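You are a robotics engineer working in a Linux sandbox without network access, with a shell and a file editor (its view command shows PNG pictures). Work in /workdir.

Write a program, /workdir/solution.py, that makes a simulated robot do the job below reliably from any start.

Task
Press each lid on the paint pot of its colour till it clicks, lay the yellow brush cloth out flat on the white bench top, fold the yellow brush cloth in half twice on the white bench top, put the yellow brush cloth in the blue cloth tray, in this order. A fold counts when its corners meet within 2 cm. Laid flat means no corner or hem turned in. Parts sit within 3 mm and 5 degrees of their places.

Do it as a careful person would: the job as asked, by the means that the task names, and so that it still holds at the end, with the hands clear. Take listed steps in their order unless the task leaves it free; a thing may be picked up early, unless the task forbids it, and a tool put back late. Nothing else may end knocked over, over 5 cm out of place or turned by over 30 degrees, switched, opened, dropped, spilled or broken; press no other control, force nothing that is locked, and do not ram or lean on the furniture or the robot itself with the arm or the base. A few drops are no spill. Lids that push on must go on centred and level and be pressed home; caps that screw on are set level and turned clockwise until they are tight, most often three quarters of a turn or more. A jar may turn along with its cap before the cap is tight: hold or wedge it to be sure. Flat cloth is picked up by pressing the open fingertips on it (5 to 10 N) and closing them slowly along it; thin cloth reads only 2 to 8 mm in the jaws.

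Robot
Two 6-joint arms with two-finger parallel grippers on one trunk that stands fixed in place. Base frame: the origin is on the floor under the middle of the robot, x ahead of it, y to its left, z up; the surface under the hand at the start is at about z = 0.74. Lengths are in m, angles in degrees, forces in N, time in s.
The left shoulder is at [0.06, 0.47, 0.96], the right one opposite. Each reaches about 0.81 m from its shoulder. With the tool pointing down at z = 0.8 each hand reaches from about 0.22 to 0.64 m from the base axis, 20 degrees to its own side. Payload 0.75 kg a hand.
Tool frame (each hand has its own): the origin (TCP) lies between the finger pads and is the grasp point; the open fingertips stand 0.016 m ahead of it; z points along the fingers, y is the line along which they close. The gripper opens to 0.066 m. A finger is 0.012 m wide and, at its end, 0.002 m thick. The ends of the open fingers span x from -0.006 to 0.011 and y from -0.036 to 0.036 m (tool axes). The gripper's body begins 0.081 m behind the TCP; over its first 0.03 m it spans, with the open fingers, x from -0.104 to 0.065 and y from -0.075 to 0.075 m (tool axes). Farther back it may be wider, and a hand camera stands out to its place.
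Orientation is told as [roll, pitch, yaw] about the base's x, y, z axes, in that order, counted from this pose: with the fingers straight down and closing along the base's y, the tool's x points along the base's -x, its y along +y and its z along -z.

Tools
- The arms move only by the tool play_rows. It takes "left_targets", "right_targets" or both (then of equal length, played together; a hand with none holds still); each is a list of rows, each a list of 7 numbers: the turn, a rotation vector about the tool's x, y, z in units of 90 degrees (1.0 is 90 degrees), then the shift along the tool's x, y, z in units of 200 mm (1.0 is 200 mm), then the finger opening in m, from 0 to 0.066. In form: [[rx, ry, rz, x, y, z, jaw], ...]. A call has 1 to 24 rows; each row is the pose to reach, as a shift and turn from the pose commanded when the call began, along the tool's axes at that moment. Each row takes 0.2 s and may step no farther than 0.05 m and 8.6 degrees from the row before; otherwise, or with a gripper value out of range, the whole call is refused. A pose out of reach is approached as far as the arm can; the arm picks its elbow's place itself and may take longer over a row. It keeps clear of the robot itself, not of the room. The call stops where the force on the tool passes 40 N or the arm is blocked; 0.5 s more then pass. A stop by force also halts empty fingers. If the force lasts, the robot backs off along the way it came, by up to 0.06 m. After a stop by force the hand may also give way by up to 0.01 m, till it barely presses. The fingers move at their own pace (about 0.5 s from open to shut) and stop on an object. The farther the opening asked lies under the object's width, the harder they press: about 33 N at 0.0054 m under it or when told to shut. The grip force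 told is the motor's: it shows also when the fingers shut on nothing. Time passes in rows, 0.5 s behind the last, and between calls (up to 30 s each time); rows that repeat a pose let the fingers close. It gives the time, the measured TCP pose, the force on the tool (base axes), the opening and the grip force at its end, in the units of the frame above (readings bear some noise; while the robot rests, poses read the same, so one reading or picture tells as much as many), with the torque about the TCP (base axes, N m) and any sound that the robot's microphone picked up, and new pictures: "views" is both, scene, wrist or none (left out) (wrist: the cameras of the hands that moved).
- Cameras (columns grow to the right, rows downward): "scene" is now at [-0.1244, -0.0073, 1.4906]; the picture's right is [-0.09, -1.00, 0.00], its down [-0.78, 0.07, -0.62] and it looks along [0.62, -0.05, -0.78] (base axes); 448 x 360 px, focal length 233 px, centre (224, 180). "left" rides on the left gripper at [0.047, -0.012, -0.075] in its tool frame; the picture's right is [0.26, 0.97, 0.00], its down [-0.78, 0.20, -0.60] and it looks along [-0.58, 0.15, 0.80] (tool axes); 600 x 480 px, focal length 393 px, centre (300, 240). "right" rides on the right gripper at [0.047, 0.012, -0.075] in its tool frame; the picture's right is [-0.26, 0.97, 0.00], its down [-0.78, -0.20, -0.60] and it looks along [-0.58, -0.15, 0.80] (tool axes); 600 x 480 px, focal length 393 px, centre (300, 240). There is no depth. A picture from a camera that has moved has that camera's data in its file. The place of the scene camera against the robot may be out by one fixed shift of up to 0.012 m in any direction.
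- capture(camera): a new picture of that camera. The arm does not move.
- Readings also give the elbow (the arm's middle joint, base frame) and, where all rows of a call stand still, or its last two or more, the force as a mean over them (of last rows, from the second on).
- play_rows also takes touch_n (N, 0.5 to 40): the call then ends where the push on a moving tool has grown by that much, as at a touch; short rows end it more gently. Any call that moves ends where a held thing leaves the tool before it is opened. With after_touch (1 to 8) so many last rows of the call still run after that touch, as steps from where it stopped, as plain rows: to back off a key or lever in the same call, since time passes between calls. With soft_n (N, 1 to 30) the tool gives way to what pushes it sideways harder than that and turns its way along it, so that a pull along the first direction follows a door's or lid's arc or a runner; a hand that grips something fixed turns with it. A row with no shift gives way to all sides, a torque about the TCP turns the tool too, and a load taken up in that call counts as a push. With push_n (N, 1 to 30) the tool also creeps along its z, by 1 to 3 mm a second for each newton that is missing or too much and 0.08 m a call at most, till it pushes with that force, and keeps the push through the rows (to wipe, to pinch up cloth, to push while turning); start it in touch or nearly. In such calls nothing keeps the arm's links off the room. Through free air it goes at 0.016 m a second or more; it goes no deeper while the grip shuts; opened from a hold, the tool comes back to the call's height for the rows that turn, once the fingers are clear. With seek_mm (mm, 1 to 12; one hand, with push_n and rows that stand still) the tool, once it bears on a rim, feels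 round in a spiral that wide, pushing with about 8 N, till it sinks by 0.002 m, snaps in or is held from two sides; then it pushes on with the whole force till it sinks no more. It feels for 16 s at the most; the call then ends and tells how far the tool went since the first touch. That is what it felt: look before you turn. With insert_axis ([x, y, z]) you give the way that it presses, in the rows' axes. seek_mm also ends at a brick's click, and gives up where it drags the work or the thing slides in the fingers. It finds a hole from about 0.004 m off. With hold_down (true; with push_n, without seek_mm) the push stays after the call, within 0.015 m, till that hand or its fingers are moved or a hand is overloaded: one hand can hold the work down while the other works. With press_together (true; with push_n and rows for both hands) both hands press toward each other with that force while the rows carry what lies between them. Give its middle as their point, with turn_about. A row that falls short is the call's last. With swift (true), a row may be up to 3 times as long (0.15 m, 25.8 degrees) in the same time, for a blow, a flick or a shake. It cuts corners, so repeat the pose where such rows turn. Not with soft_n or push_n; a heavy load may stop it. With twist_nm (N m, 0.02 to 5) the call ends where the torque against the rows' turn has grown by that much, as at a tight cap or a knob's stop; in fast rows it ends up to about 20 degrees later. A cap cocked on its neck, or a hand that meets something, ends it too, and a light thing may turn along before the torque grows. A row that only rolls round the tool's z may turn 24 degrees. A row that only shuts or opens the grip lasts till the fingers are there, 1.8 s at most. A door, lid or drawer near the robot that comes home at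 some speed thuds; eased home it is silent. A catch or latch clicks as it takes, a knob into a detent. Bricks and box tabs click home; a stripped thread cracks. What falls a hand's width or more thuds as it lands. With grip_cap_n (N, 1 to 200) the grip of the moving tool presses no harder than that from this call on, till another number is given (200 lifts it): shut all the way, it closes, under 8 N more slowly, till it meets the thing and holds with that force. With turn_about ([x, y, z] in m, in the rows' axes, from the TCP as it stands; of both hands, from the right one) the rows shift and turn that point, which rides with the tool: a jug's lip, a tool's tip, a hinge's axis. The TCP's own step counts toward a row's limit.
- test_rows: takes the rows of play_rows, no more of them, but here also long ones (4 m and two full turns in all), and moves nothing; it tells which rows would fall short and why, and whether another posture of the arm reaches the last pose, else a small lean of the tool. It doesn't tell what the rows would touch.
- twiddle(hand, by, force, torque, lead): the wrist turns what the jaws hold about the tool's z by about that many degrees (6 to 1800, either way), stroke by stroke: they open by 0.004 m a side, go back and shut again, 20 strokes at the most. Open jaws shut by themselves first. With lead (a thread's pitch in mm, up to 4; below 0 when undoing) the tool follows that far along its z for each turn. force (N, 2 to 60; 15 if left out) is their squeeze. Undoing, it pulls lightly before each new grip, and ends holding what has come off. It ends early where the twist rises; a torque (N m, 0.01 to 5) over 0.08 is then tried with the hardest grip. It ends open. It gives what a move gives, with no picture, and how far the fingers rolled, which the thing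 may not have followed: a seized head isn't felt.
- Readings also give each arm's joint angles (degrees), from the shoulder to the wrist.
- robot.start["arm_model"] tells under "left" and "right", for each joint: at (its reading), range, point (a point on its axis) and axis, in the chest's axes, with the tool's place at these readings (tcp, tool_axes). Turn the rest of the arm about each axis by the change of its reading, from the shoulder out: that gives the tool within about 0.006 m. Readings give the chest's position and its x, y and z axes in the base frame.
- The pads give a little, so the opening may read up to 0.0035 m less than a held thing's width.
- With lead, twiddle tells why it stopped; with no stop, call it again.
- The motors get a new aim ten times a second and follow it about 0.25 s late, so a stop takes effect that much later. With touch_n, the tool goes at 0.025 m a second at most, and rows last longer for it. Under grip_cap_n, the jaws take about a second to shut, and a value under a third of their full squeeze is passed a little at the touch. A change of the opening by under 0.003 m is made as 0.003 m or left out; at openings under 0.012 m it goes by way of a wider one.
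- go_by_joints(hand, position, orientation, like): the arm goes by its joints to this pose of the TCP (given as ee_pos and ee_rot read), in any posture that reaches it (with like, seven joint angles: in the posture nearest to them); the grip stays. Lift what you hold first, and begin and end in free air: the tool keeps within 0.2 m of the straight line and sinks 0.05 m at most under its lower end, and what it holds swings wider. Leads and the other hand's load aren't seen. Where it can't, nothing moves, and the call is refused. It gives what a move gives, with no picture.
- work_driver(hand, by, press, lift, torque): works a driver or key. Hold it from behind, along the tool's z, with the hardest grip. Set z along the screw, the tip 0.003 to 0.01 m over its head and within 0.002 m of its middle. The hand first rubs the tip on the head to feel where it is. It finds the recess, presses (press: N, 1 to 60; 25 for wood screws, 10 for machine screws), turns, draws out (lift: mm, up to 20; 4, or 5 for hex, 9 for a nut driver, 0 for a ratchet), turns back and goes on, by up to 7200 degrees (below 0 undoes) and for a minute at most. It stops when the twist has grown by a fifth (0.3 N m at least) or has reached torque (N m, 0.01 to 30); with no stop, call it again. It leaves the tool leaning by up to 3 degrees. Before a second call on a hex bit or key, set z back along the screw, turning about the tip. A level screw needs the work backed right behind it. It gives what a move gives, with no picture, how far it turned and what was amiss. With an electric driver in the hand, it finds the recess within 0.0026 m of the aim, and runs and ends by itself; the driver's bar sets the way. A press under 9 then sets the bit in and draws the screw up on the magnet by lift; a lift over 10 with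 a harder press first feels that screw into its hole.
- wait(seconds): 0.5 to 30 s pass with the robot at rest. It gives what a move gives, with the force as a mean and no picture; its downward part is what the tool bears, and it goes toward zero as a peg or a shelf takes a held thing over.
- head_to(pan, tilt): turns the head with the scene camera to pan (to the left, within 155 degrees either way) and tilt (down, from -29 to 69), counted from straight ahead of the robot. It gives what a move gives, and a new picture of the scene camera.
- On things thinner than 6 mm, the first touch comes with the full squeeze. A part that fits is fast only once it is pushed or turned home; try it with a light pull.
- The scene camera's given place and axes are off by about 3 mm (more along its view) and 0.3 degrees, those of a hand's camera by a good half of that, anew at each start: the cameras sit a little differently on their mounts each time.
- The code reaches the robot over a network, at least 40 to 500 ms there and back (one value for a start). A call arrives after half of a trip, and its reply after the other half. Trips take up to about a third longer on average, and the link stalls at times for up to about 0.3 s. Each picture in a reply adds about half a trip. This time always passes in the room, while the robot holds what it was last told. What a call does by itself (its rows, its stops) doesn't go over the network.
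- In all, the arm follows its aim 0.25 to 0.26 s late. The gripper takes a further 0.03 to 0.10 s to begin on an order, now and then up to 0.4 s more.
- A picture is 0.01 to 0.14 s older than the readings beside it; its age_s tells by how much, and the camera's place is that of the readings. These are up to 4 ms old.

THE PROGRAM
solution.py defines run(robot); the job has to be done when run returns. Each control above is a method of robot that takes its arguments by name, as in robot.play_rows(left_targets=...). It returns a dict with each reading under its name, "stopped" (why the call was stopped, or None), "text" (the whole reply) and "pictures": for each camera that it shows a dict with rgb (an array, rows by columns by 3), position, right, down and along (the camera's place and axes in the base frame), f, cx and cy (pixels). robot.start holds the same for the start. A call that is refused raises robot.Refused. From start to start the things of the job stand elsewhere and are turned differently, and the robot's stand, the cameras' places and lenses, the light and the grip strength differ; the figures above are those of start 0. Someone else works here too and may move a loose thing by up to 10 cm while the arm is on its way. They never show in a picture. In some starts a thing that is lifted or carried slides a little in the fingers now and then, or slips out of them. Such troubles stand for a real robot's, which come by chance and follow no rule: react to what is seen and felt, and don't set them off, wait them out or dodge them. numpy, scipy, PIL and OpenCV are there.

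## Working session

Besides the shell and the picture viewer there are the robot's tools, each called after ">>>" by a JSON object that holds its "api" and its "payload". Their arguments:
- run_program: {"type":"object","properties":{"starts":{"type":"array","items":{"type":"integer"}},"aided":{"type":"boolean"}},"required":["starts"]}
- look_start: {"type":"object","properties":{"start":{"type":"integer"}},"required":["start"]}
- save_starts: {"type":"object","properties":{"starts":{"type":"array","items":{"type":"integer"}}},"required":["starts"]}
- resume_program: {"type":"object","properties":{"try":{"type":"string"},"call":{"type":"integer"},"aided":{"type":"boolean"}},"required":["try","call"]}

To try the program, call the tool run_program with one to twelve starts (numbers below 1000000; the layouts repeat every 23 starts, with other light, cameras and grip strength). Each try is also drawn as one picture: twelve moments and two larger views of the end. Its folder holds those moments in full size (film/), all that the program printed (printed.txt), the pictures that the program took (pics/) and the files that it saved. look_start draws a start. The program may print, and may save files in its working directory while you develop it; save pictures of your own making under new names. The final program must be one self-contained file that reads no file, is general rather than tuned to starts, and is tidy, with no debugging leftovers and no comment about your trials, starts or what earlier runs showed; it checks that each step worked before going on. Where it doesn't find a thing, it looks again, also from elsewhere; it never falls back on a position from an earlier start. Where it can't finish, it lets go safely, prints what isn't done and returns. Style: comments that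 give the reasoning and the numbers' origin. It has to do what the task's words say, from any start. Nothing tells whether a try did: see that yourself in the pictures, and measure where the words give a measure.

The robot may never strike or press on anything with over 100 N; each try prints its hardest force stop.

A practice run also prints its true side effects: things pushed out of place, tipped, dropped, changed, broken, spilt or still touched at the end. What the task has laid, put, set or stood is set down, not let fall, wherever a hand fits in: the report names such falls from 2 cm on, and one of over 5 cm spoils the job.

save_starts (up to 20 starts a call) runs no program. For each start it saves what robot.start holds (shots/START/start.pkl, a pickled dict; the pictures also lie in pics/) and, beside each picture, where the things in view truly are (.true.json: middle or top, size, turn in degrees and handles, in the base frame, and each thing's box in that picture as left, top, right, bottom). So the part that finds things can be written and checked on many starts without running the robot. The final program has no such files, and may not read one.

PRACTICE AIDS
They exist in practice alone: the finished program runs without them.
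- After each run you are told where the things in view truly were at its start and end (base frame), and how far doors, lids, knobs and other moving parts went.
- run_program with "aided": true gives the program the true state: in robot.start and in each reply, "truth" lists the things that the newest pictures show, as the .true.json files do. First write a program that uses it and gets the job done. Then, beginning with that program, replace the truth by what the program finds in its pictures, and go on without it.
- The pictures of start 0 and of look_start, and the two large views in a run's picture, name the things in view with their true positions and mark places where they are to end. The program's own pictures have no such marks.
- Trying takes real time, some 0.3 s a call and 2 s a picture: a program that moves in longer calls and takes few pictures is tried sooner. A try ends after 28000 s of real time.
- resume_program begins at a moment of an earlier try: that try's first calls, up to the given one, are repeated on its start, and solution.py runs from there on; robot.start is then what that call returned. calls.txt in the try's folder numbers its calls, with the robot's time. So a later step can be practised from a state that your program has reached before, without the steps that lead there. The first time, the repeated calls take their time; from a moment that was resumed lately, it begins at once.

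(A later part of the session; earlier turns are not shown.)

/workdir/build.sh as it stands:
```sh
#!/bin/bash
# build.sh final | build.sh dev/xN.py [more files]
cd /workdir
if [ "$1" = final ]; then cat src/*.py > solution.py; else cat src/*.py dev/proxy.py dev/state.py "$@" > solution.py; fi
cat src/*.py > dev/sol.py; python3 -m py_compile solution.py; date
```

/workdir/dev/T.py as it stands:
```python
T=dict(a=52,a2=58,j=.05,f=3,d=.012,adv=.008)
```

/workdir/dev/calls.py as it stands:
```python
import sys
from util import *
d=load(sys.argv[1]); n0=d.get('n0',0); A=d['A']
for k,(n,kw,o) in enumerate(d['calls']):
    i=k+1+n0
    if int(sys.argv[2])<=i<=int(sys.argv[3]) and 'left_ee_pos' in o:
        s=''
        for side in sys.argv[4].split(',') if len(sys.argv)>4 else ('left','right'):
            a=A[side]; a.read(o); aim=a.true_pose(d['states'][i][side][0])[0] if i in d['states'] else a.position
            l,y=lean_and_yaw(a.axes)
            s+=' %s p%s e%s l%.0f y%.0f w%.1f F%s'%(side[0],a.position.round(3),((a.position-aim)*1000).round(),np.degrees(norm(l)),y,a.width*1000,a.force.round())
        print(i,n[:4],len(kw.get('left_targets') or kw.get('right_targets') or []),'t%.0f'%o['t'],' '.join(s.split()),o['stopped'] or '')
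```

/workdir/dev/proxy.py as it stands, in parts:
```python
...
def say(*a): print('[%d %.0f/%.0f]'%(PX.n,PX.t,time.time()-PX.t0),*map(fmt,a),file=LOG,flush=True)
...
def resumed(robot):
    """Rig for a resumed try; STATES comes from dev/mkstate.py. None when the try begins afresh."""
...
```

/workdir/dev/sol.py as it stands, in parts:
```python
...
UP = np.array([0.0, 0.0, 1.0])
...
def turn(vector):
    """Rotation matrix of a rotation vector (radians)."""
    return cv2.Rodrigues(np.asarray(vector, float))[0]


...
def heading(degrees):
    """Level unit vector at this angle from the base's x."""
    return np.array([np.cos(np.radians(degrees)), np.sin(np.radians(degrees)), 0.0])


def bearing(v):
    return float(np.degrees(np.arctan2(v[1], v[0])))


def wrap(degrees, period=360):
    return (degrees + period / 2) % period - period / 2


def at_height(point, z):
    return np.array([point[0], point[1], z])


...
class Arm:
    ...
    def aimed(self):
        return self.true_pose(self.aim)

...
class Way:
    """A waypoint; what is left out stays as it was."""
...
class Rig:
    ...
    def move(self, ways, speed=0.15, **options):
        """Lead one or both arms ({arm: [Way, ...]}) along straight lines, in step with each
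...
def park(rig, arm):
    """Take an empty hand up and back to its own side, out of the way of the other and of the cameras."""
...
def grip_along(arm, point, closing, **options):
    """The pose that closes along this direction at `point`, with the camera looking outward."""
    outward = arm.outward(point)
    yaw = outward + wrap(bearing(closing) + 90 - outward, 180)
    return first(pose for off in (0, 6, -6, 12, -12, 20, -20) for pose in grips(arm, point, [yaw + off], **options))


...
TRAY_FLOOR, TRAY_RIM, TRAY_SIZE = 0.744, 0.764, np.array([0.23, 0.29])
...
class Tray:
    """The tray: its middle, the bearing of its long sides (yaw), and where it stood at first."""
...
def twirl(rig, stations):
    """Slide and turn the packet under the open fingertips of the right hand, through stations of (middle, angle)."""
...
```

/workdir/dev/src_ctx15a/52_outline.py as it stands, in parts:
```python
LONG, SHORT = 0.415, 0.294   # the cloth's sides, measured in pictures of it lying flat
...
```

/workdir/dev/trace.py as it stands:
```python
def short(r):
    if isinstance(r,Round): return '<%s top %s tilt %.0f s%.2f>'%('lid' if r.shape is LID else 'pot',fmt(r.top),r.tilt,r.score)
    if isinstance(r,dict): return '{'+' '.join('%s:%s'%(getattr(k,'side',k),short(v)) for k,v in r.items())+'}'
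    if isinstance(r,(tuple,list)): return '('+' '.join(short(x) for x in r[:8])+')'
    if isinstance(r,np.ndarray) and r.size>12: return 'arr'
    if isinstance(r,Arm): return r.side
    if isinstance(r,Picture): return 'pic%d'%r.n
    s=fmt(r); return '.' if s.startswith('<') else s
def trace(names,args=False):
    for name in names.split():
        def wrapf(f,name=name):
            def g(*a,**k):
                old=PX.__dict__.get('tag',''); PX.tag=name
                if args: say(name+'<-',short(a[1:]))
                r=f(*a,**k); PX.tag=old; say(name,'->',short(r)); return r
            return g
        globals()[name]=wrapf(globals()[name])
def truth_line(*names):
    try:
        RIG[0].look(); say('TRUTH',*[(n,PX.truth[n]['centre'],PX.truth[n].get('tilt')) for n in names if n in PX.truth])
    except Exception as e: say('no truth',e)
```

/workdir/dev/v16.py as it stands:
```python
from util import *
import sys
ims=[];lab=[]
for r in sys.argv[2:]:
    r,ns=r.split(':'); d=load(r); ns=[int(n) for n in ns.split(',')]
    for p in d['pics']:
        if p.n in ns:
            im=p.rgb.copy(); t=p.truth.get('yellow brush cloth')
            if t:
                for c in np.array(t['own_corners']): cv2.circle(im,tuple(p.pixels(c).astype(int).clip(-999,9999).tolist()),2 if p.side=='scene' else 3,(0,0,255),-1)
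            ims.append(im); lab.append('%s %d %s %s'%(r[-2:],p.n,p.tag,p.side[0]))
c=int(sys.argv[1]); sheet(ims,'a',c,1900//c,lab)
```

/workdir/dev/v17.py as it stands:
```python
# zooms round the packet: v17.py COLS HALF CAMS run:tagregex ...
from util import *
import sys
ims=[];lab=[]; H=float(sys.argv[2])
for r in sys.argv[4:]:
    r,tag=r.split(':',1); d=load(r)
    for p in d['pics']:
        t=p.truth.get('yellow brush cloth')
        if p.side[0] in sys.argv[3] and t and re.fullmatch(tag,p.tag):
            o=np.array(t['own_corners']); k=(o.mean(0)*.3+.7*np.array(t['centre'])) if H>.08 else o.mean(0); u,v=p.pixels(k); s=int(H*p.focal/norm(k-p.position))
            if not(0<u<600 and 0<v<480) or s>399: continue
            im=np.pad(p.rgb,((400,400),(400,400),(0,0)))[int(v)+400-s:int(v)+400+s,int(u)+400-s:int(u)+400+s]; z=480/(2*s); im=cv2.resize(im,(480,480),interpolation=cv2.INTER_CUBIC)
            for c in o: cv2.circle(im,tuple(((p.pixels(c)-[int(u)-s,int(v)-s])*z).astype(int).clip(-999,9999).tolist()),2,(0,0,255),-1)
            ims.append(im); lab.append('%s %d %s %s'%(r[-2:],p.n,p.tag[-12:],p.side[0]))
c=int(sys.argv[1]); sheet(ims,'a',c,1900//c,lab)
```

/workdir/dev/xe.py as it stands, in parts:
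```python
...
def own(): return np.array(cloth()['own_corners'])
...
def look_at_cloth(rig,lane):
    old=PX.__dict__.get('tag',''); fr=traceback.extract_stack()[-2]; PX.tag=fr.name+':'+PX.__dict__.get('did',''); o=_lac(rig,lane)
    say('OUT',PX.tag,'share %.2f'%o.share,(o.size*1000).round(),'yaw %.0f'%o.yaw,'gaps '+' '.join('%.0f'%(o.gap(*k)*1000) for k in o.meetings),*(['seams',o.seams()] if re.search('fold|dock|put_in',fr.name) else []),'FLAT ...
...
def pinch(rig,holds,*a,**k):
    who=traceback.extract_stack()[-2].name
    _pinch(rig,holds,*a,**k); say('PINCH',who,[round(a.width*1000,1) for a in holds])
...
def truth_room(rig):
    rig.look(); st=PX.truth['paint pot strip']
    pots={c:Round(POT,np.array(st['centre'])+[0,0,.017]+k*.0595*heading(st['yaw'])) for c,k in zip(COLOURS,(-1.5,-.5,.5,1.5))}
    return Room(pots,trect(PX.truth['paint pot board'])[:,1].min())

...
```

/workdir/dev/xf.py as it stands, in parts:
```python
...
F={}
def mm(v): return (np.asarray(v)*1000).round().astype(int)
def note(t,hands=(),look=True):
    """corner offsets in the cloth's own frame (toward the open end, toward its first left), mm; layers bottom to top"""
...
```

```bash
cd /workdir
cat > dev/x31.py <<'E'
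trace('')
def again(rig):
    room=truth_room(rig); o=look_at_cloth(rig,room.lane); t=PX.truth['cloth tray']
    room.tray=Tray.__new__(Tray); room.tray.middle=np.array(t['top']); room.tray.yaw=wrap(t['yaw']-90+30,180)-30; room.tray.home=room.tray.middle,room.tray.yaw
    F.update(I=list(np.argsort(own()[:,2]+[.02,.002,.001,0])),stage=2); return room,o
def frame(o):
    """long axis from K toward the first fold, and the way from fold 2 to the open side"""
    k=own().mean(0)-o.middle; ax=[heading(o.yaw),heading(o.yaw+90)]; i=int(np.argmax(o.size)); lg,sh=ax[i],ax[1-i]
    lg=-lg*np.sign(k@lg); sh=sh*np.sign(k@sh); F['rot']=bearing(lg)+90; return lg,sh
def edge(rig,arm,point,inward):
    pin,th=T['pin'],T['th']; opening=pin+.012
    position,axes=grip_along(arm,point+(pin-opening/2)*inward,inward); o0=own()
    pinch(rig,{arm:(position+th/2*UP,turn(th/opening*np.cross(inward,UP))@axes)},T['force'],opening,{arm:inward}); note('pinched',[arm])
    say('   moved',*[mm(v)[:2] for v in (own()-o0)[F['I']]]); return axes
def main(robot):
    rig=resumed(robot); room,o=again(rig); tray=room.tray; arm=rig.right; lg,sh=frame(o); note('begin',look=False); say(T)
    way=heading(tray.yaw-90); turnby=wrap(bearing(way)-bearing(lg))
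    if abs(turnby)>20:
        goal=tray.middle-(TRAY_SIZE[0]/2+.04+LONG/4)*way
        twirl(rig,list(zip(np.linspace(o.middle,goal,5),np.linspace(-turnby/2,turnby/2,5)))); park(rig,arm); say('READY'); o=look_at_cloth(rig,room.lane); lg,sh=frame(o); note('twirled',look=False)
    axes=edge(rig,arm,o.middle+max(o.size)/2*lg+T['aside']*sh,-lg)
    if arm.width<T.get('least',.006): return
    s=arm.aimed[0]; side=np.cross(UP,way); end=tray.middle+(.112-.04)*way+T['aside']*sh; h=TRAY_RIM+T['h']
    ax=turn(np.radians(T['tilt'])*np.cross(UP,way))@axes
    rig.move({arm:[Way(at_height(s+.03*way,h),ax),Way(at_height(end-.11*way,h))]},speed=.06); note('tow1',[arm])
    rig.move({arm:[Way(at_height(end-.04*way,h-.01)),Way(at_height(end,TRAY_FLOOR+.012))]},speed=.06); note('tow2',[arm]); say(round(arm.width*1000,1))
    rig.move({arm:[Way(arm.aimed[0]+.008*way,jaw=.03),Way(arm.aimed[0]+.008*way+.06*UP)]},speed=.04); note('opened')
    o=look_at_cloth(rig,room.lane); frame(o); note('end',look=False)
E
echo "T=dict(pin=.052,th=.004,force=20,aside=0,h=.022,tilt=20)" > dev/T.py
./build.sh dev/trace.py dev/cache.py dev/xe.py dev/xf.py dev/x31.py dev/T.py; grep -n "class Outline" -A45 src/52_outline.py
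```

```text
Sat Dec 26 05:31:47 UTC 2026
8:class Outline:
9-    """The cloth as it lies, from above. Its ends are near (-1) and far (1), its sides right (-1) and left (1)."""
10-
11-    def __init__(self, mask, pictures=()):
12-        self.pictures = pictures
13-        self.mask = ndimage.binary_fill_holes(largest(mask))
14-        self.points = spots(self.mask)
15-        if len(self.points) < 500:
16-            raise Setback("the cloth isn't seen")
17-        self.depth = ndimage.distance_transform_edt(self.mask)[self.mask] * PLAN.step   # of each point
18-        self.share = len(self.points) * PLAN.step ** 2 / (LONG * SHORT)   # of the cloth's whole area
19-        box = cv2.boxPoints(cv2.minAreaRect(self.points[:, :2].astype(np.float32)))
20-        self.yaw = wrap(bearing(box[1] - box[0]), 90)
21-        for _ in range(2):
22-            self.meetings = {}
23-            for end, side in itertools.product((-1, 1), repeat=2):
24-                normals, offsets = zip(self.edge(end * heading(self.yaw)), self.edge(side * heading(self.yaw + 90)))
25-                self.meetings[end, side] = at_height(np.linalg.solve(np.array(normals)[:, :2], offsets), BENCH_Z)
26-            ahead, across = np.array(list(self.meetings)).T @ np.array(list(self.meetings.values())) / 2
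27-            self.yaw, self.size = bearing(ahead + np.cross(across, UP)), norm(np.array([ahead, across]))
28-        self.middle = np.mean(list(self.meetings.values()), axis=0)
29-        self.ahead, self.across = heading(self.yaw), heading(self.yaw + 90)
30-
31-    def edge(self, outward):
32-        """The line (normal, offset) along the middle three quarters of the side that faces this way.
33-        It goes by medians, which a raised or tucked piece doesn't disturb."""
34-        along = np.cross(UP, outward)
35-        place = self.points @ along
36-        limits = place.min() + np.ptp(place) * np.linspace(0.125, 0.875, 25)
37-        reach = ndimage.maximum(self.points @ outward, np.digitize(place, limits), np.arange(1, 25))
38-        slope = np.clip(np.median(reach[12:] - reach[:12]) / (limits[12] - limits[0]), -0.3, 0.3)
39-        return outward - slope * along, np.median(reach - slope * (limits[1:] + limits[:-1]) / 2) + PLAN.step / 4
40-
41-    def gap(self, end, side):
42-        """How far the cloth stays from where its edges would meet."""
43-        return norm(self.points - self.meetings[end, side]).min()
44-
45-    def corner(self, end, side):
46-        if self.gap(end, side) < 0.02:
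47-            return self.meetings[end, side]
48-        return tip_of(self.points, unit(end * self.ahead + side * self.across))[0]
49-
50-    def widest(self):
51-        return self.points[self.depth.argmax()]
52-
53-    def tips(self):
```

>>> {"api": "resume_program", "payload": {"try": "030_start0", "call": 209, "aided": true}}

```text
start 0: the program ran to its end; ended at 465 s after 31 calls; force stops 0; side effects: brush cloth is still touched; picture: runs/045_start0/film.png
truly, at the start (base frame, m): paint pot strip middle [0.441, 0.382, 0.765], turned -73.0 degrees; blue pot lid middle [0.354, 0.2, 0.754], turned 95.0 degrees; green pot lid middle [0.365, 0.109, 0.754], turned -119.0 degrees; red pot lid middle [0.316, 0.373, 0.751], turned 53.0 degrees; black pot lid middle [0.347, 0.267, 0.754], turned 95.0 degrees; yellow brush cloth middle [0.495, -0.048, 0.763], its own corners [[0.417, -0.129, 0.741], [0.49, -0.067, 0.741], [0.587, 0.026, 0.747], [0.415, -0.086, 0.757]], 22% lying open; white bench top top [0.6, -0.23, 0.74], turned -90.0 degrees; cloth tray top [0.457, -0.447, 0.744], turned -116.0 degrees; paint pot board middle [0.395, 0.238, 0.744], turned -85.0 degrees
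truly, at the end (base frame, m): paint pot strip middle [0.441, 0.382, 0.765], turned -73.0 degrees; blue pot lid middle [0.354, 0.2, 0.754], turned 95.0 degrees; green pot lid middle [0.365, 0.109, 0.754], turned -119.0 degrees; red pot lid middle [0.316, 0.373, 0.751], turned 53.0 degrees; black pot lid middle [0.347, 0.267, 0.754], turned 95.0 degrees; yellow brush cloth middle [0.547, -0.235, 0.747], its own corners [[0.53, -0.121, 0.754], [0.523, -0.117, 0.742], [0.52, -0.124, 0.743], [0.519, -0.131, 0.741]], 24% lying open; white bench top top [0.6, -0.23, 0.74], turned -90.0 degrees; cloth tray top [0.443, -0.474, 0.744], turned -115.0 degrees; blue cloth tray middle [0.443, -0.474, 0.752], turned -115.0 degrees; paint pot board middle [0.395, 0.238, 0.744], turned -85.0 degrees
```

```bash
cd /workdir; RE="." N=170 dev/sm 045 0
```

```text
== 0
210 410s resumed 030_start0 209
218 416s again: share 0.25 [211 148] yaw -26 gaps 2 18 7 10 open 0.27 d [13 7 7 19 15 14] top 0.767
218 416s F2 begin [-2 7] [-1 14] [ 5 13] z [ 1 3 4 15] max 14/19 at [ 645 -232] open 0.27 top 0.767
218 416s {'pin': 0.052, 'th': 0.004, 'force': 20, 'aside': 0, 'h': 0.022, 'tilt': 20}
225 438s READY
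232 444s main: share 0.26 [160 208] yaw -23 gaps 18 3 20 5 open 0.27 d [13 7 6 17 13 13] top 0.76
232 444s F2 twirled [-1 6] [-1 13] [ 4 11] z [ 1 3 2 14] max 13/17 at [ 521 -132] open 0.27 top 0.76
238 464s PINCH edge [4.1]
240 464s F2 pinched [-2 7] [-2 14] [ 6 14] z [ 1 3 2 15] max 15/20 at [ 519 -131] open 0.24 top 0.781
240 464s moved [-2 1] [-2 2] [-2 3] [1 3]
240 464s end, MB 141
```

```bash
cd /workdir/dev; python3 v17.py 3 .13 lrs "045_start0:main.*|pinched"
```

```text
(no output)
```

View /workdir/dev/a.png

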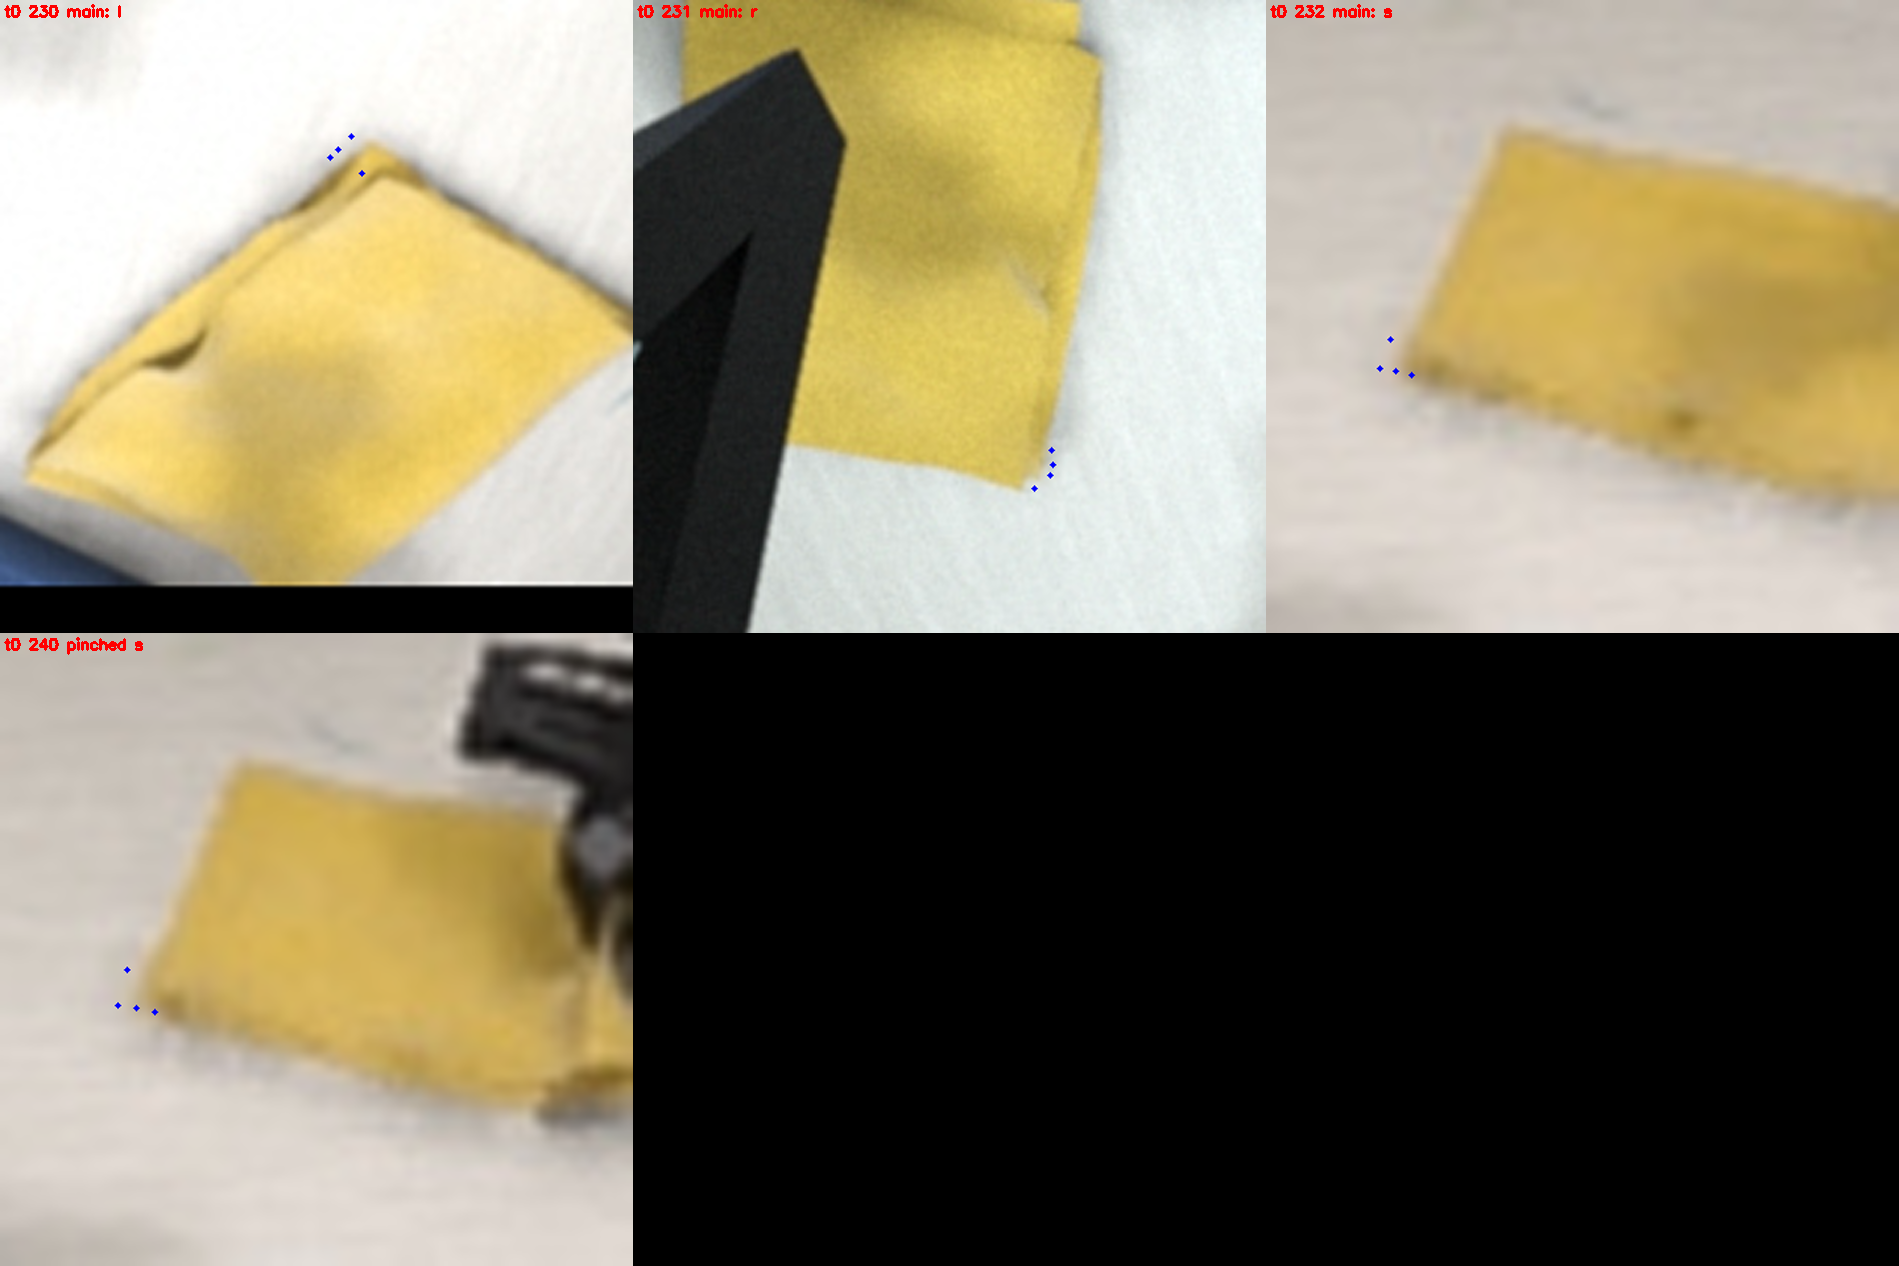

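```bash
cd /workdir; python3 dev/mkstate.py 030_start0:209 043_start0:260 045_start0:225; echo "T=dict(pin=.052,th=.004,force=20,aside=-.02,h=.022,tilt=20,least=.001)" > dev/T.py
./build.sh dev/trace.py dev/cache.py dev/xe.py dev/xf.py dev/x31.py dev/T.py
```

```text
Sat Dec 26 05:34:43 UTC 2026
```

>>> {"api": "resume_program", "payload": {"try": "045_start0", "call": 225, "aided": true}}

```text
start 0: the program ran to its end; ended at 487 s after 32 calls; force stops 0; side effects: none; picture: runs/046_start0/film.png
truly, at the start (base frame, m): paint pot strip middle [0.441, 0.382, 0.765], turned -73.0 degrees; blue pot lid middle [0.354, 0.2, 0.754], turned 95.0 degrees; green pot lid middle [0.365, 0.109, 0.754], turned -119.0 degrees; red pot lid middle [0.316, 0.373, 0.751], turned 53.0 degrees; black pot lid middle [0.347, 0.267, 0.754], turned 95.0 degrees; yellow brush cloth middle [0.495, -0.048, 0.763], its own corners [[0.417, -0.129, 0.741], [0.49, -0.067, 0.741], [0.587, 0.026, 0.747], [0.415, -0.086, 0.757]], 22% lying open; white bench top top [0.6, -0.23, 0.74], turned -90.0 degrees; cloth tray top [0.457, -0.447, 0.744], turned -116.0 degrees; paint pot board middle [0.395, 0.238, 0.744], turned -85.0 degrees
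truly, at the end (base frame, m): paint pot strip middle [0.441, 0.382, 0.765], turned -73.0 degrees; blue pot lid middle [0.354, 0.2, 0.754], turned 95.0 degrees; green pot lid middle [0.365, 0.109, 0.754], turned -119.0 degrees; red pot lid middle [0.316, 0.373, 0.751], turned 53.0 degrees; black pot lid middle [0.347, 0.267, 0.754], turned 95.0 degrees; yellow brush cloth middle [0.432, -0.465, 0.749], its own corners [[0.427, -0.346, 0.757], [0.419, -0.344, 0.747], [0.418, -0.348, 0.747], [0.421, -0.349, 0.745]], 26% lying open; white bench top top [0.6, -0.23, 0.74], turned -90.0 degrees; cloth tray top [0.443, -0.474, 0.744], turned -115.0 degrees; paint pot board middle [0.395, 0.238, 0.744], turned -85.0 degrees; blue cloth tray middle [0.443, -0.474, 0.752], turned -115.0 degrees
```

```bash
cd /workdir; RE="." N=170 dev/sm 046 0; cd dev; python3 v17.py 4 .15 lrs "046_start0:tow.*|opened|main:.*"
```

```text
== 0
226 439s resumed 045_start0 225
234 446s again: share 0.26 [162 208] yaw -23 gaps 16 4 23 5 open 0.27 d [13 7 6 17 13 13] top 0.76
234 446s F2 begin [-1 13] [-1 6] [ 4 11] z [ 1 2 3 14] max 13/17 at [ 521 -132] open 0.27 top 0.76
234 446s {'pin': 0.052, 'th': 0.004, 'force': 20, 'aside': -0.02, 'h': 0.022, 'tilt': 20, 'least': 0.001}
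240 466s PINCH edge [12.2]
242 466s F2 pinched [-1 14] [-1 6] [ 6 12] z [ 1 2 3 14] max 14/19 at [ 520 -132] open 0.24 top 0.782
242 466s moved [-1 0] [-1 1] [-1 0] [1 1]
245 471s F2 tow1 [-1 14] [-2 7] [ 7 13] z [ 1 5 3 13] max 14/19 at [ 465 -264] open 0.24 top 0.804
248 475s F2 tow2 [-4 5] [-4 1] [4 6] z [ 5 7 7 17] max 9/14 at [ 421 -349] open 0.25 top 0.774
248 475s 12.2
250 480s F2 opened [-4 4] [-3 0] [4 5] z [ 5 7 7 17] max 9/14 at [ 421 -349] open 0.26 top 0.776
257 486s main: share 0.26 [156 207] yaw -21 gaps 7 12 9 17 open 0.26 d [13 4 4 14 14 6] top 0.776
257 486s F2 end [-4 4] [-3 0] [4 5] z [ 5 7 7 17] max 9/14 at [ 421 -349] open 0.26 top 0.776
257 486s end, MB 141
```

View /workdir/dev/a.png

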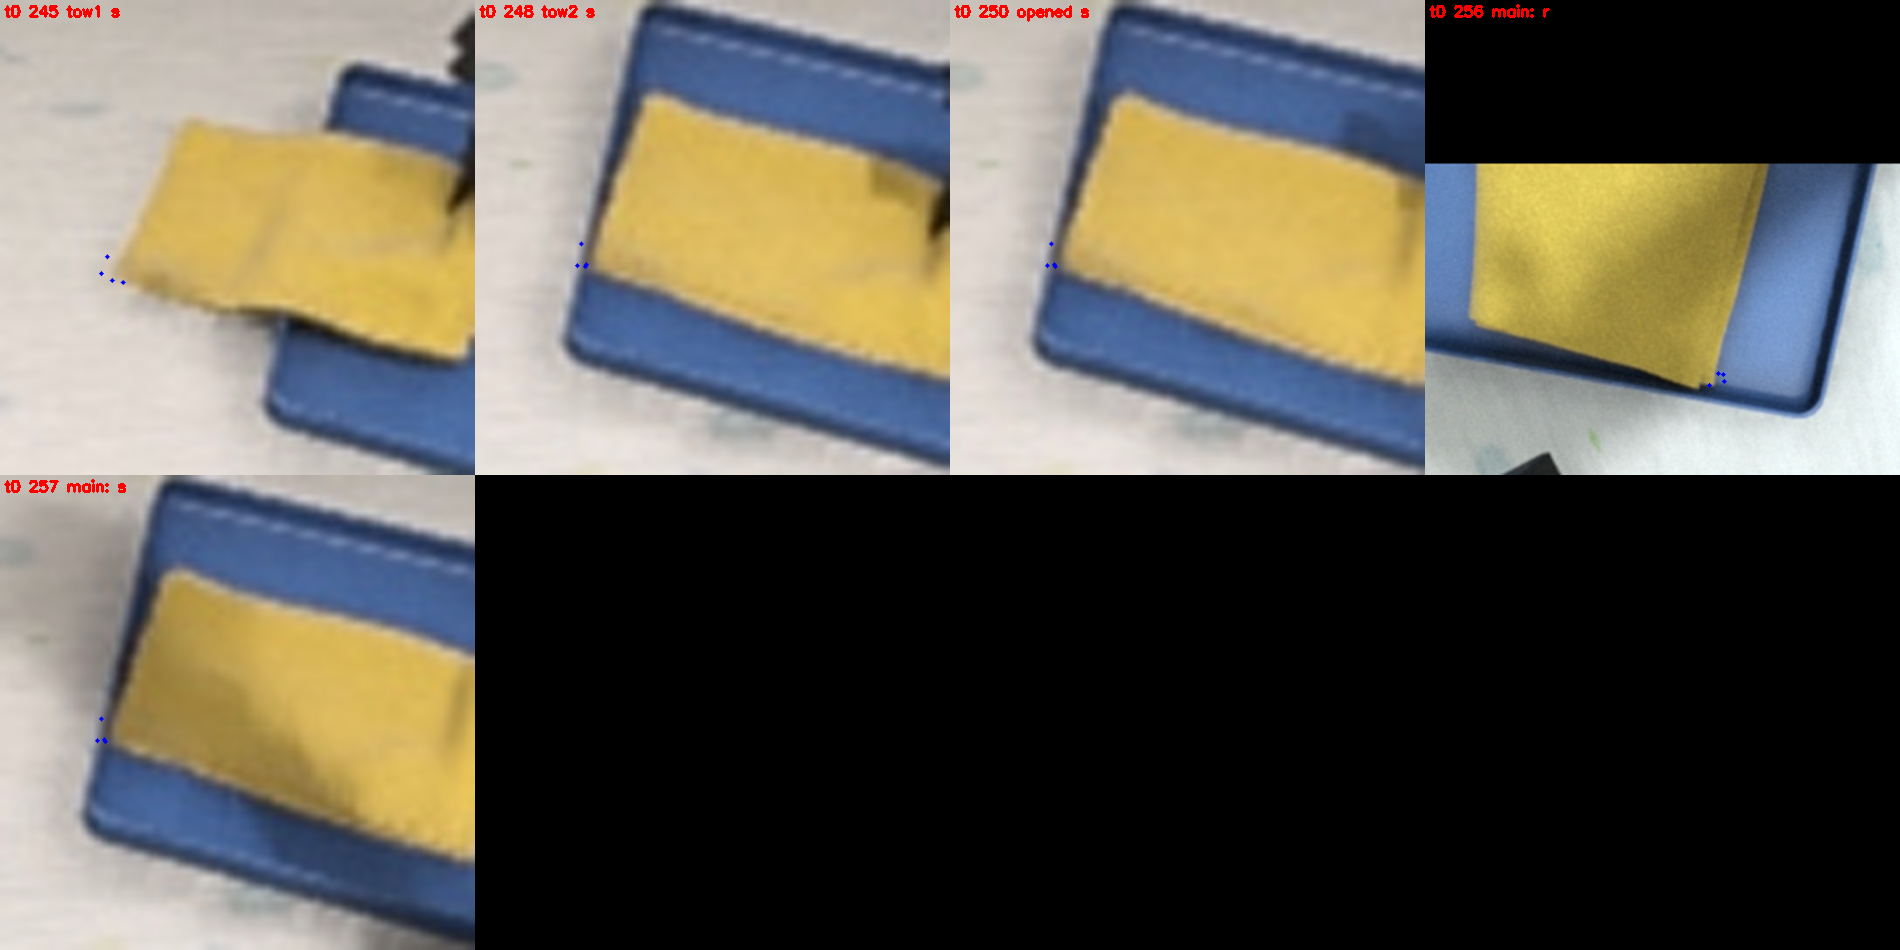

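```bash
cd /workdir
RE="F2 (bring|in tray)" N=120 dev/sm 042 0 1 2 5 6 9 11 12 14 15 16 22 | grep F2; cd dev;  python3 v17.py 6 .045 r $(for s in 0 1 2 5 6 9 11 12 14 15 16 22; do echo "042_start$s:closebench"; done); grep -n "def look_from" -A14 ../src/*.py; sed -n 56,84p ../src/52_outline.py
```

```text
291 620s F2 bring_to_tray [-5 2] [-11 24] [-27 -23] z [1 2 2 7] max 50/50 at [ 652 -272] open 0.27 top 0.762
320 676s F2 in tray [-7 0] [-18 12] [-15 -29] z [ 5 6 7 10] max 42/42 at [ 537 -446] open 0.26 top 0.768
556 1150s F2 bring_to_tray [-6 6] [-9 4] [-2 -1] z [1 3 4 7] max 9/10 at [ 662 -259] open 0.27 top 0.772
586 1203s F2 in tray [-6 0] [-8 -3] [ 21 -26] z [5 7 8 9] max 37/37 at [ 534 -425] open 0.27 top 0.772
298 608s F2 bring_to_tray [-5 14] [-2 9] [ 3 -14] z [ 1 2 3 10] max 30/31 at [ 463 -206] open 0.27 top 0.763
327 658s F2 in tray [-5 2] [-3 0] [ 23 -34] z [ 5 6 8 10] max 46/46 at [ 483 -411] open 0.28 top 0.766
575 1147s F2 bring_to_tray [-14 -5] [-18 25] [-11 21] z [1 3 8 6] max 31/31 at [ 468 -227] open 0.28 top 0.765
606 1202s F2 in tray [-14 -6] [-26 25] [-15 5] z [ 5 7 11 12] max 36/37 at [ 497 -415] open 0.29 top 0.78
270 533s F2 bring_to_tray [-3 -3] [-4 -4] [ 1 -9] z [1 4 6 7] max 9/10 at [ 430 -163] open 0.27 top 0.769
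298 582s F2 in tray [-2 -1] [-4 -3] [ 5 -16] z [ 5 8 10 11] max 17/18 at [ 502 -366] open 0.27 top 0.773
233 435s F2 bring_to_tray [-7 2] [-17 5] [-6 -1] z [1 5 4 8] max 18/18 at [ 507 -141] open 0.26 top 0.761
262 482s F2 in tray [-5 1] [-8 4] [ 2 -22] z [ 5 9 9 12] max 28/28 at [ 496 -345] open 0.27 top 0.775
334 736s F2 bring_to_tray [-2 7] [ 6 -12] [ 2 -9] z [ 1 3 2 14] max 20/20 at [ 580 -195] open 0.27 top 0.775
363 789s F2 in tray [-4 4] [ 13 -22] [ 10 -20] z [ 5 8 5 15] max 31/31 at [ 510 -393] open 0.26 top 0.77
370 806s F2 bring_to_tray [-6 6] [-3 6] [ 2 -5] z [ 2 3 9 14] max 13/17 at [ 611 -255] open 0.27 top 0.761
405 871s F2 in tray [-6 -2] [-4 1] [ 23 -22] z [ 6 7 12 9] max 35/35 at [ 494 -411] open 0.27 top 0.785
220 415s F2 bring_to_tray [-1 7] [-7 8] [2 2] z [ 1 1 11 8] max 10/14 at [ 542 -165] open 0.27 top 0.767
248 461s F2 in tray [28 -3] [26 -4] [ 30 -16] z [ 5 6 12 9] max 33/34 at [ 498 -378] open 0.24 top 0.779
../src/20_calib.py:115:def look_from(rig, arm, poses):
../src/20_calib.py-116-    """Pictures from those of the poses that the hand can get to."""
../src/20_calib.py-117-    pictures = []
../src/20_calib.py-118-    rig.rise(arm, 0.9)
../src/20_calib.py-119-    for pose in poses:
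../src/20_calib.py-120-        try:
../src/20_calib.py-121-            rig.swing(arm, *pose)
../src/20_calib.py-122-        except Setback:
../src/20_calib.py-123-            continue
../src/20_calib.py-124-        rig.wait()
../src/20_calib.py-125-        pictures.append(rig.look(arm))
../src/20_calib.py-126-    return pictures
../src/20_calib.py-127-
../src/20_calib.py-128-
../src/20_calib.py-129-def calibrate(rig):
        circle = disc(0.024 / PLAN.step).astype(np.float32)
        share = np.where(self.mask, cv2.filter2D(self.mask.astype(np.float32), -1, circle / circle.sum()), 1)
        sharp = (share == ndimage.minimum_filter(share, 25)) & (share < 0.36)
        return [(tip, way_in(self.points, tip)) for tip in spots(sharp)[share[sharp].argsort()]]

    def seams(self):
        """The area (mm2) of sharp shading more than 14 mm inside the outline. The weave and the hands' soft
        shadows stay under 3 % in this band; the edge of a layer that is short or turned back doesn't."""
        x, y, _ = self.middle
        grid = Grid(x - 0.2, x + 0.2, y - 0.2, y + 0.2, 0.001)
        sharp = np.zeros(grid.shape, bool)
        for picture in self.pictures:
            light = picture.from_above(np.log(picture.rgb[..., :2].mean(2) + 10), grid, CLOTH_LEVEL + 2 * LAYER)
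            cloth = picture.from_above(cloth_pixels(picture, 0.1)[0], grid, CLOTH_LEVEL + 2 * LAYER) > 0.99
            sharp |= (abs(blur(light, 1.2) - blur(light, 3)) > 0.03) & shrink(cloth, 7)
        return int((sharp & (PLAN.read(shrink(self.mask, 7), grid.everywhere()) > 0.5)).sum())

    def width(self, end):
        return norm(self.corner(end, 1) - self.corner(end, -1))

    def whole_end(self, end):
        """Whether an end is a whole short side with both its corners. The smallest tuck takes 12 mm off a corner.
        At the near end, which has hung out straight, a corner that was pinched stands up and hides up to 18."""
        gap = max(self.gap(end, 1), self.gap(end, -1))
        return abs(self.width(end) - SHORT) < 0.017 and gap < (0.0115 if end > 0 else 0.019)

    def is_flat(self):
        """A hem that is turned in by a finger's width already costs 4 % of the area."""
        return self.whole_end(1) and self.whole_end(-1) and self.size[0] > LONG - 0.008 and self.share > 0.97
```

View /workdir/dev/a.png

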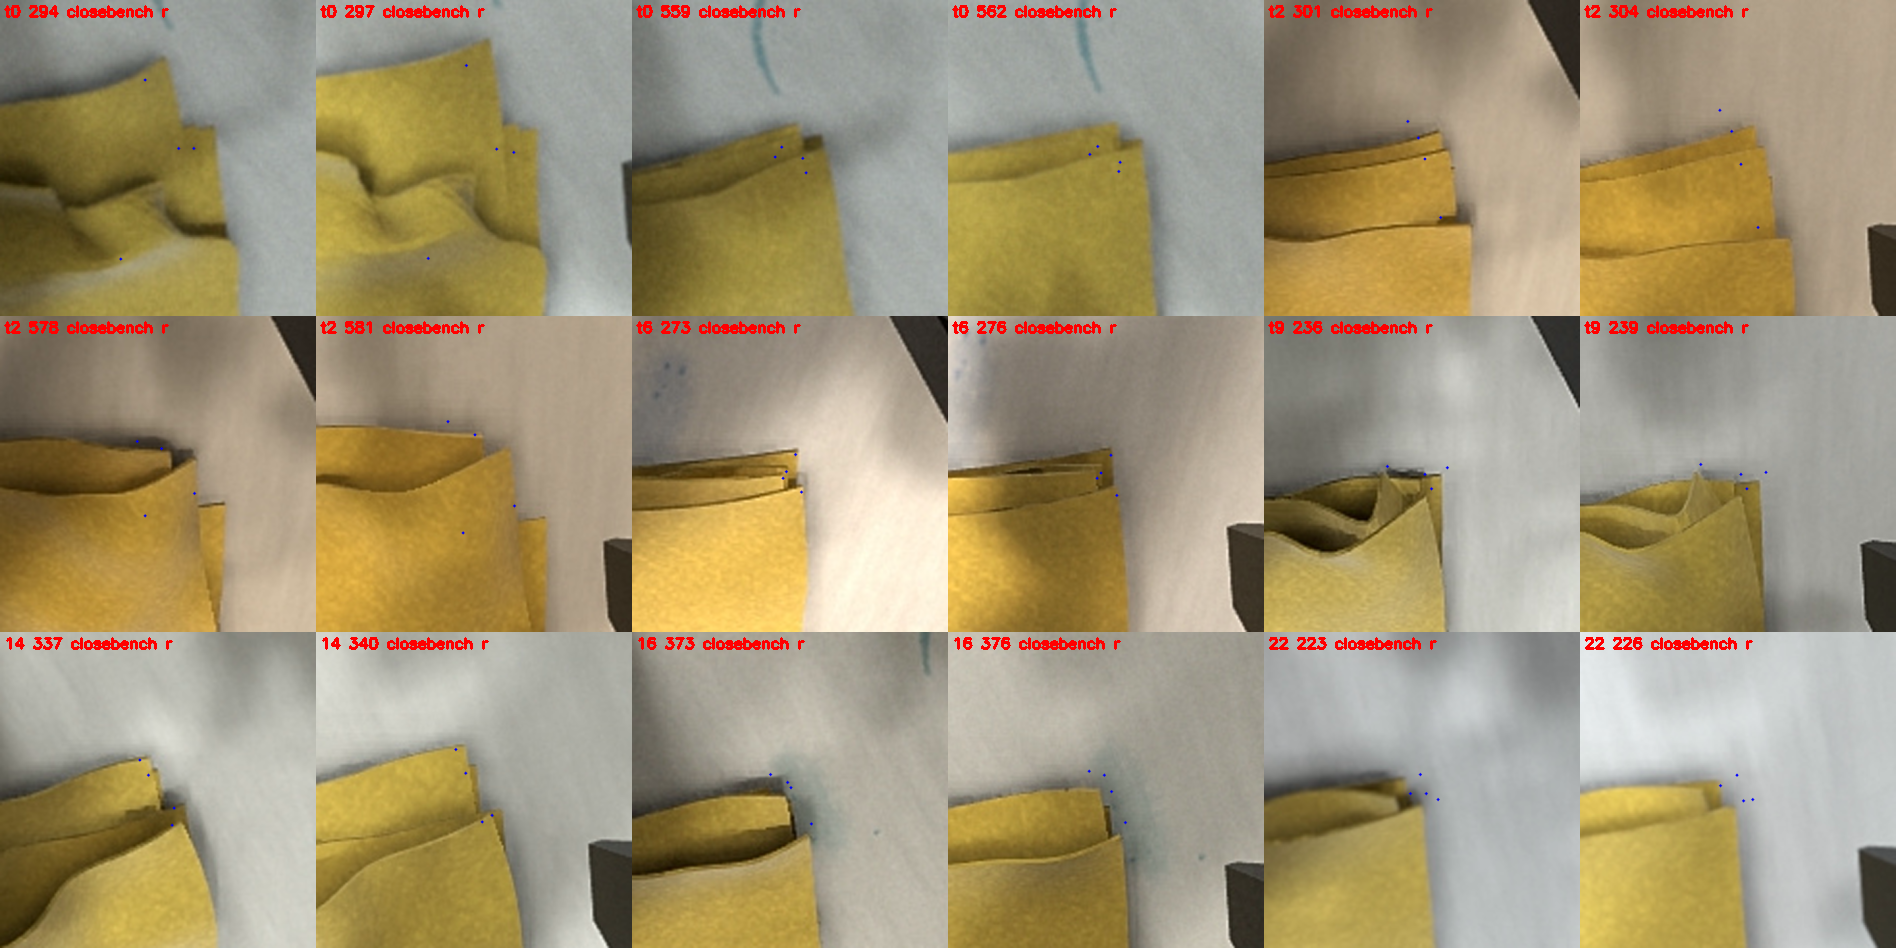

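```bash
cd /workdir; ls runs/046_start0/film; cd dev; python3 v16.py 3 046_start0:255 046_start0:256 046_start0:257; python3 calls.py 046_start0 236 241 | cut -c1-220
```

```text
00_408s.png
01_432s.png
02_439s.png
03_439s.png
04_447s.png
05_466s.png
06_472s.png
07_475s.png
08_480s.png
09_480s.png
10_487s.png
11_487s.png
236 play 1 t454 l p[0.379 0.216 1.042] e[-1. 1. 2.] l10 y-90 w65.9 F[-1. 1. 0.] r p[ 0.542 -0.337 0.762] e[-2. -2. -1.] l3 y-23 w65.6 F[-0. 1. -1.] 
237 play 4 t456 l p[0.379 0.216 1.042] e[-1. 1. 2.] l10 y-90 w65.9 F[-1. 1. -1.] r p[ 0.543 -0.336 0.762] e[-0. -1. -1.] l4 y-23 w65.6 F[-0. -0. -0.] 
238 play 12 t459 l p[0.379 0.216 1.042] e[-1. 1. 2.] l10 y-90 w65.9 F[-2. 0. -1.] r p[ 0.542 -0.336 0.742] e[-2. -1. -1.] l3 y-22 w65.6 F[-3. 1. 18.] 
239 play 14 t462 l p[0.379 0.216 1.042] e[-1. 1. 2.] l10 y-90 w65.9 F[-2. 0. -1.] r p[ 0.554 -0.316 0.743] e[ -2. -11. -0.] l2 y-23 w12.7 F[-6. -2. 22.] 
240 play 12 t466 l p[0.379 0.216 1.042] e[-1. 1. 2.] l10 y-90 w65.9 F[ 0. 1. -1.] r p[ 0.556 -0.308 0.757] e[ 0. -2. -1.] l3 y-24 w12.2 F[ 1. 0. -1.] 
```

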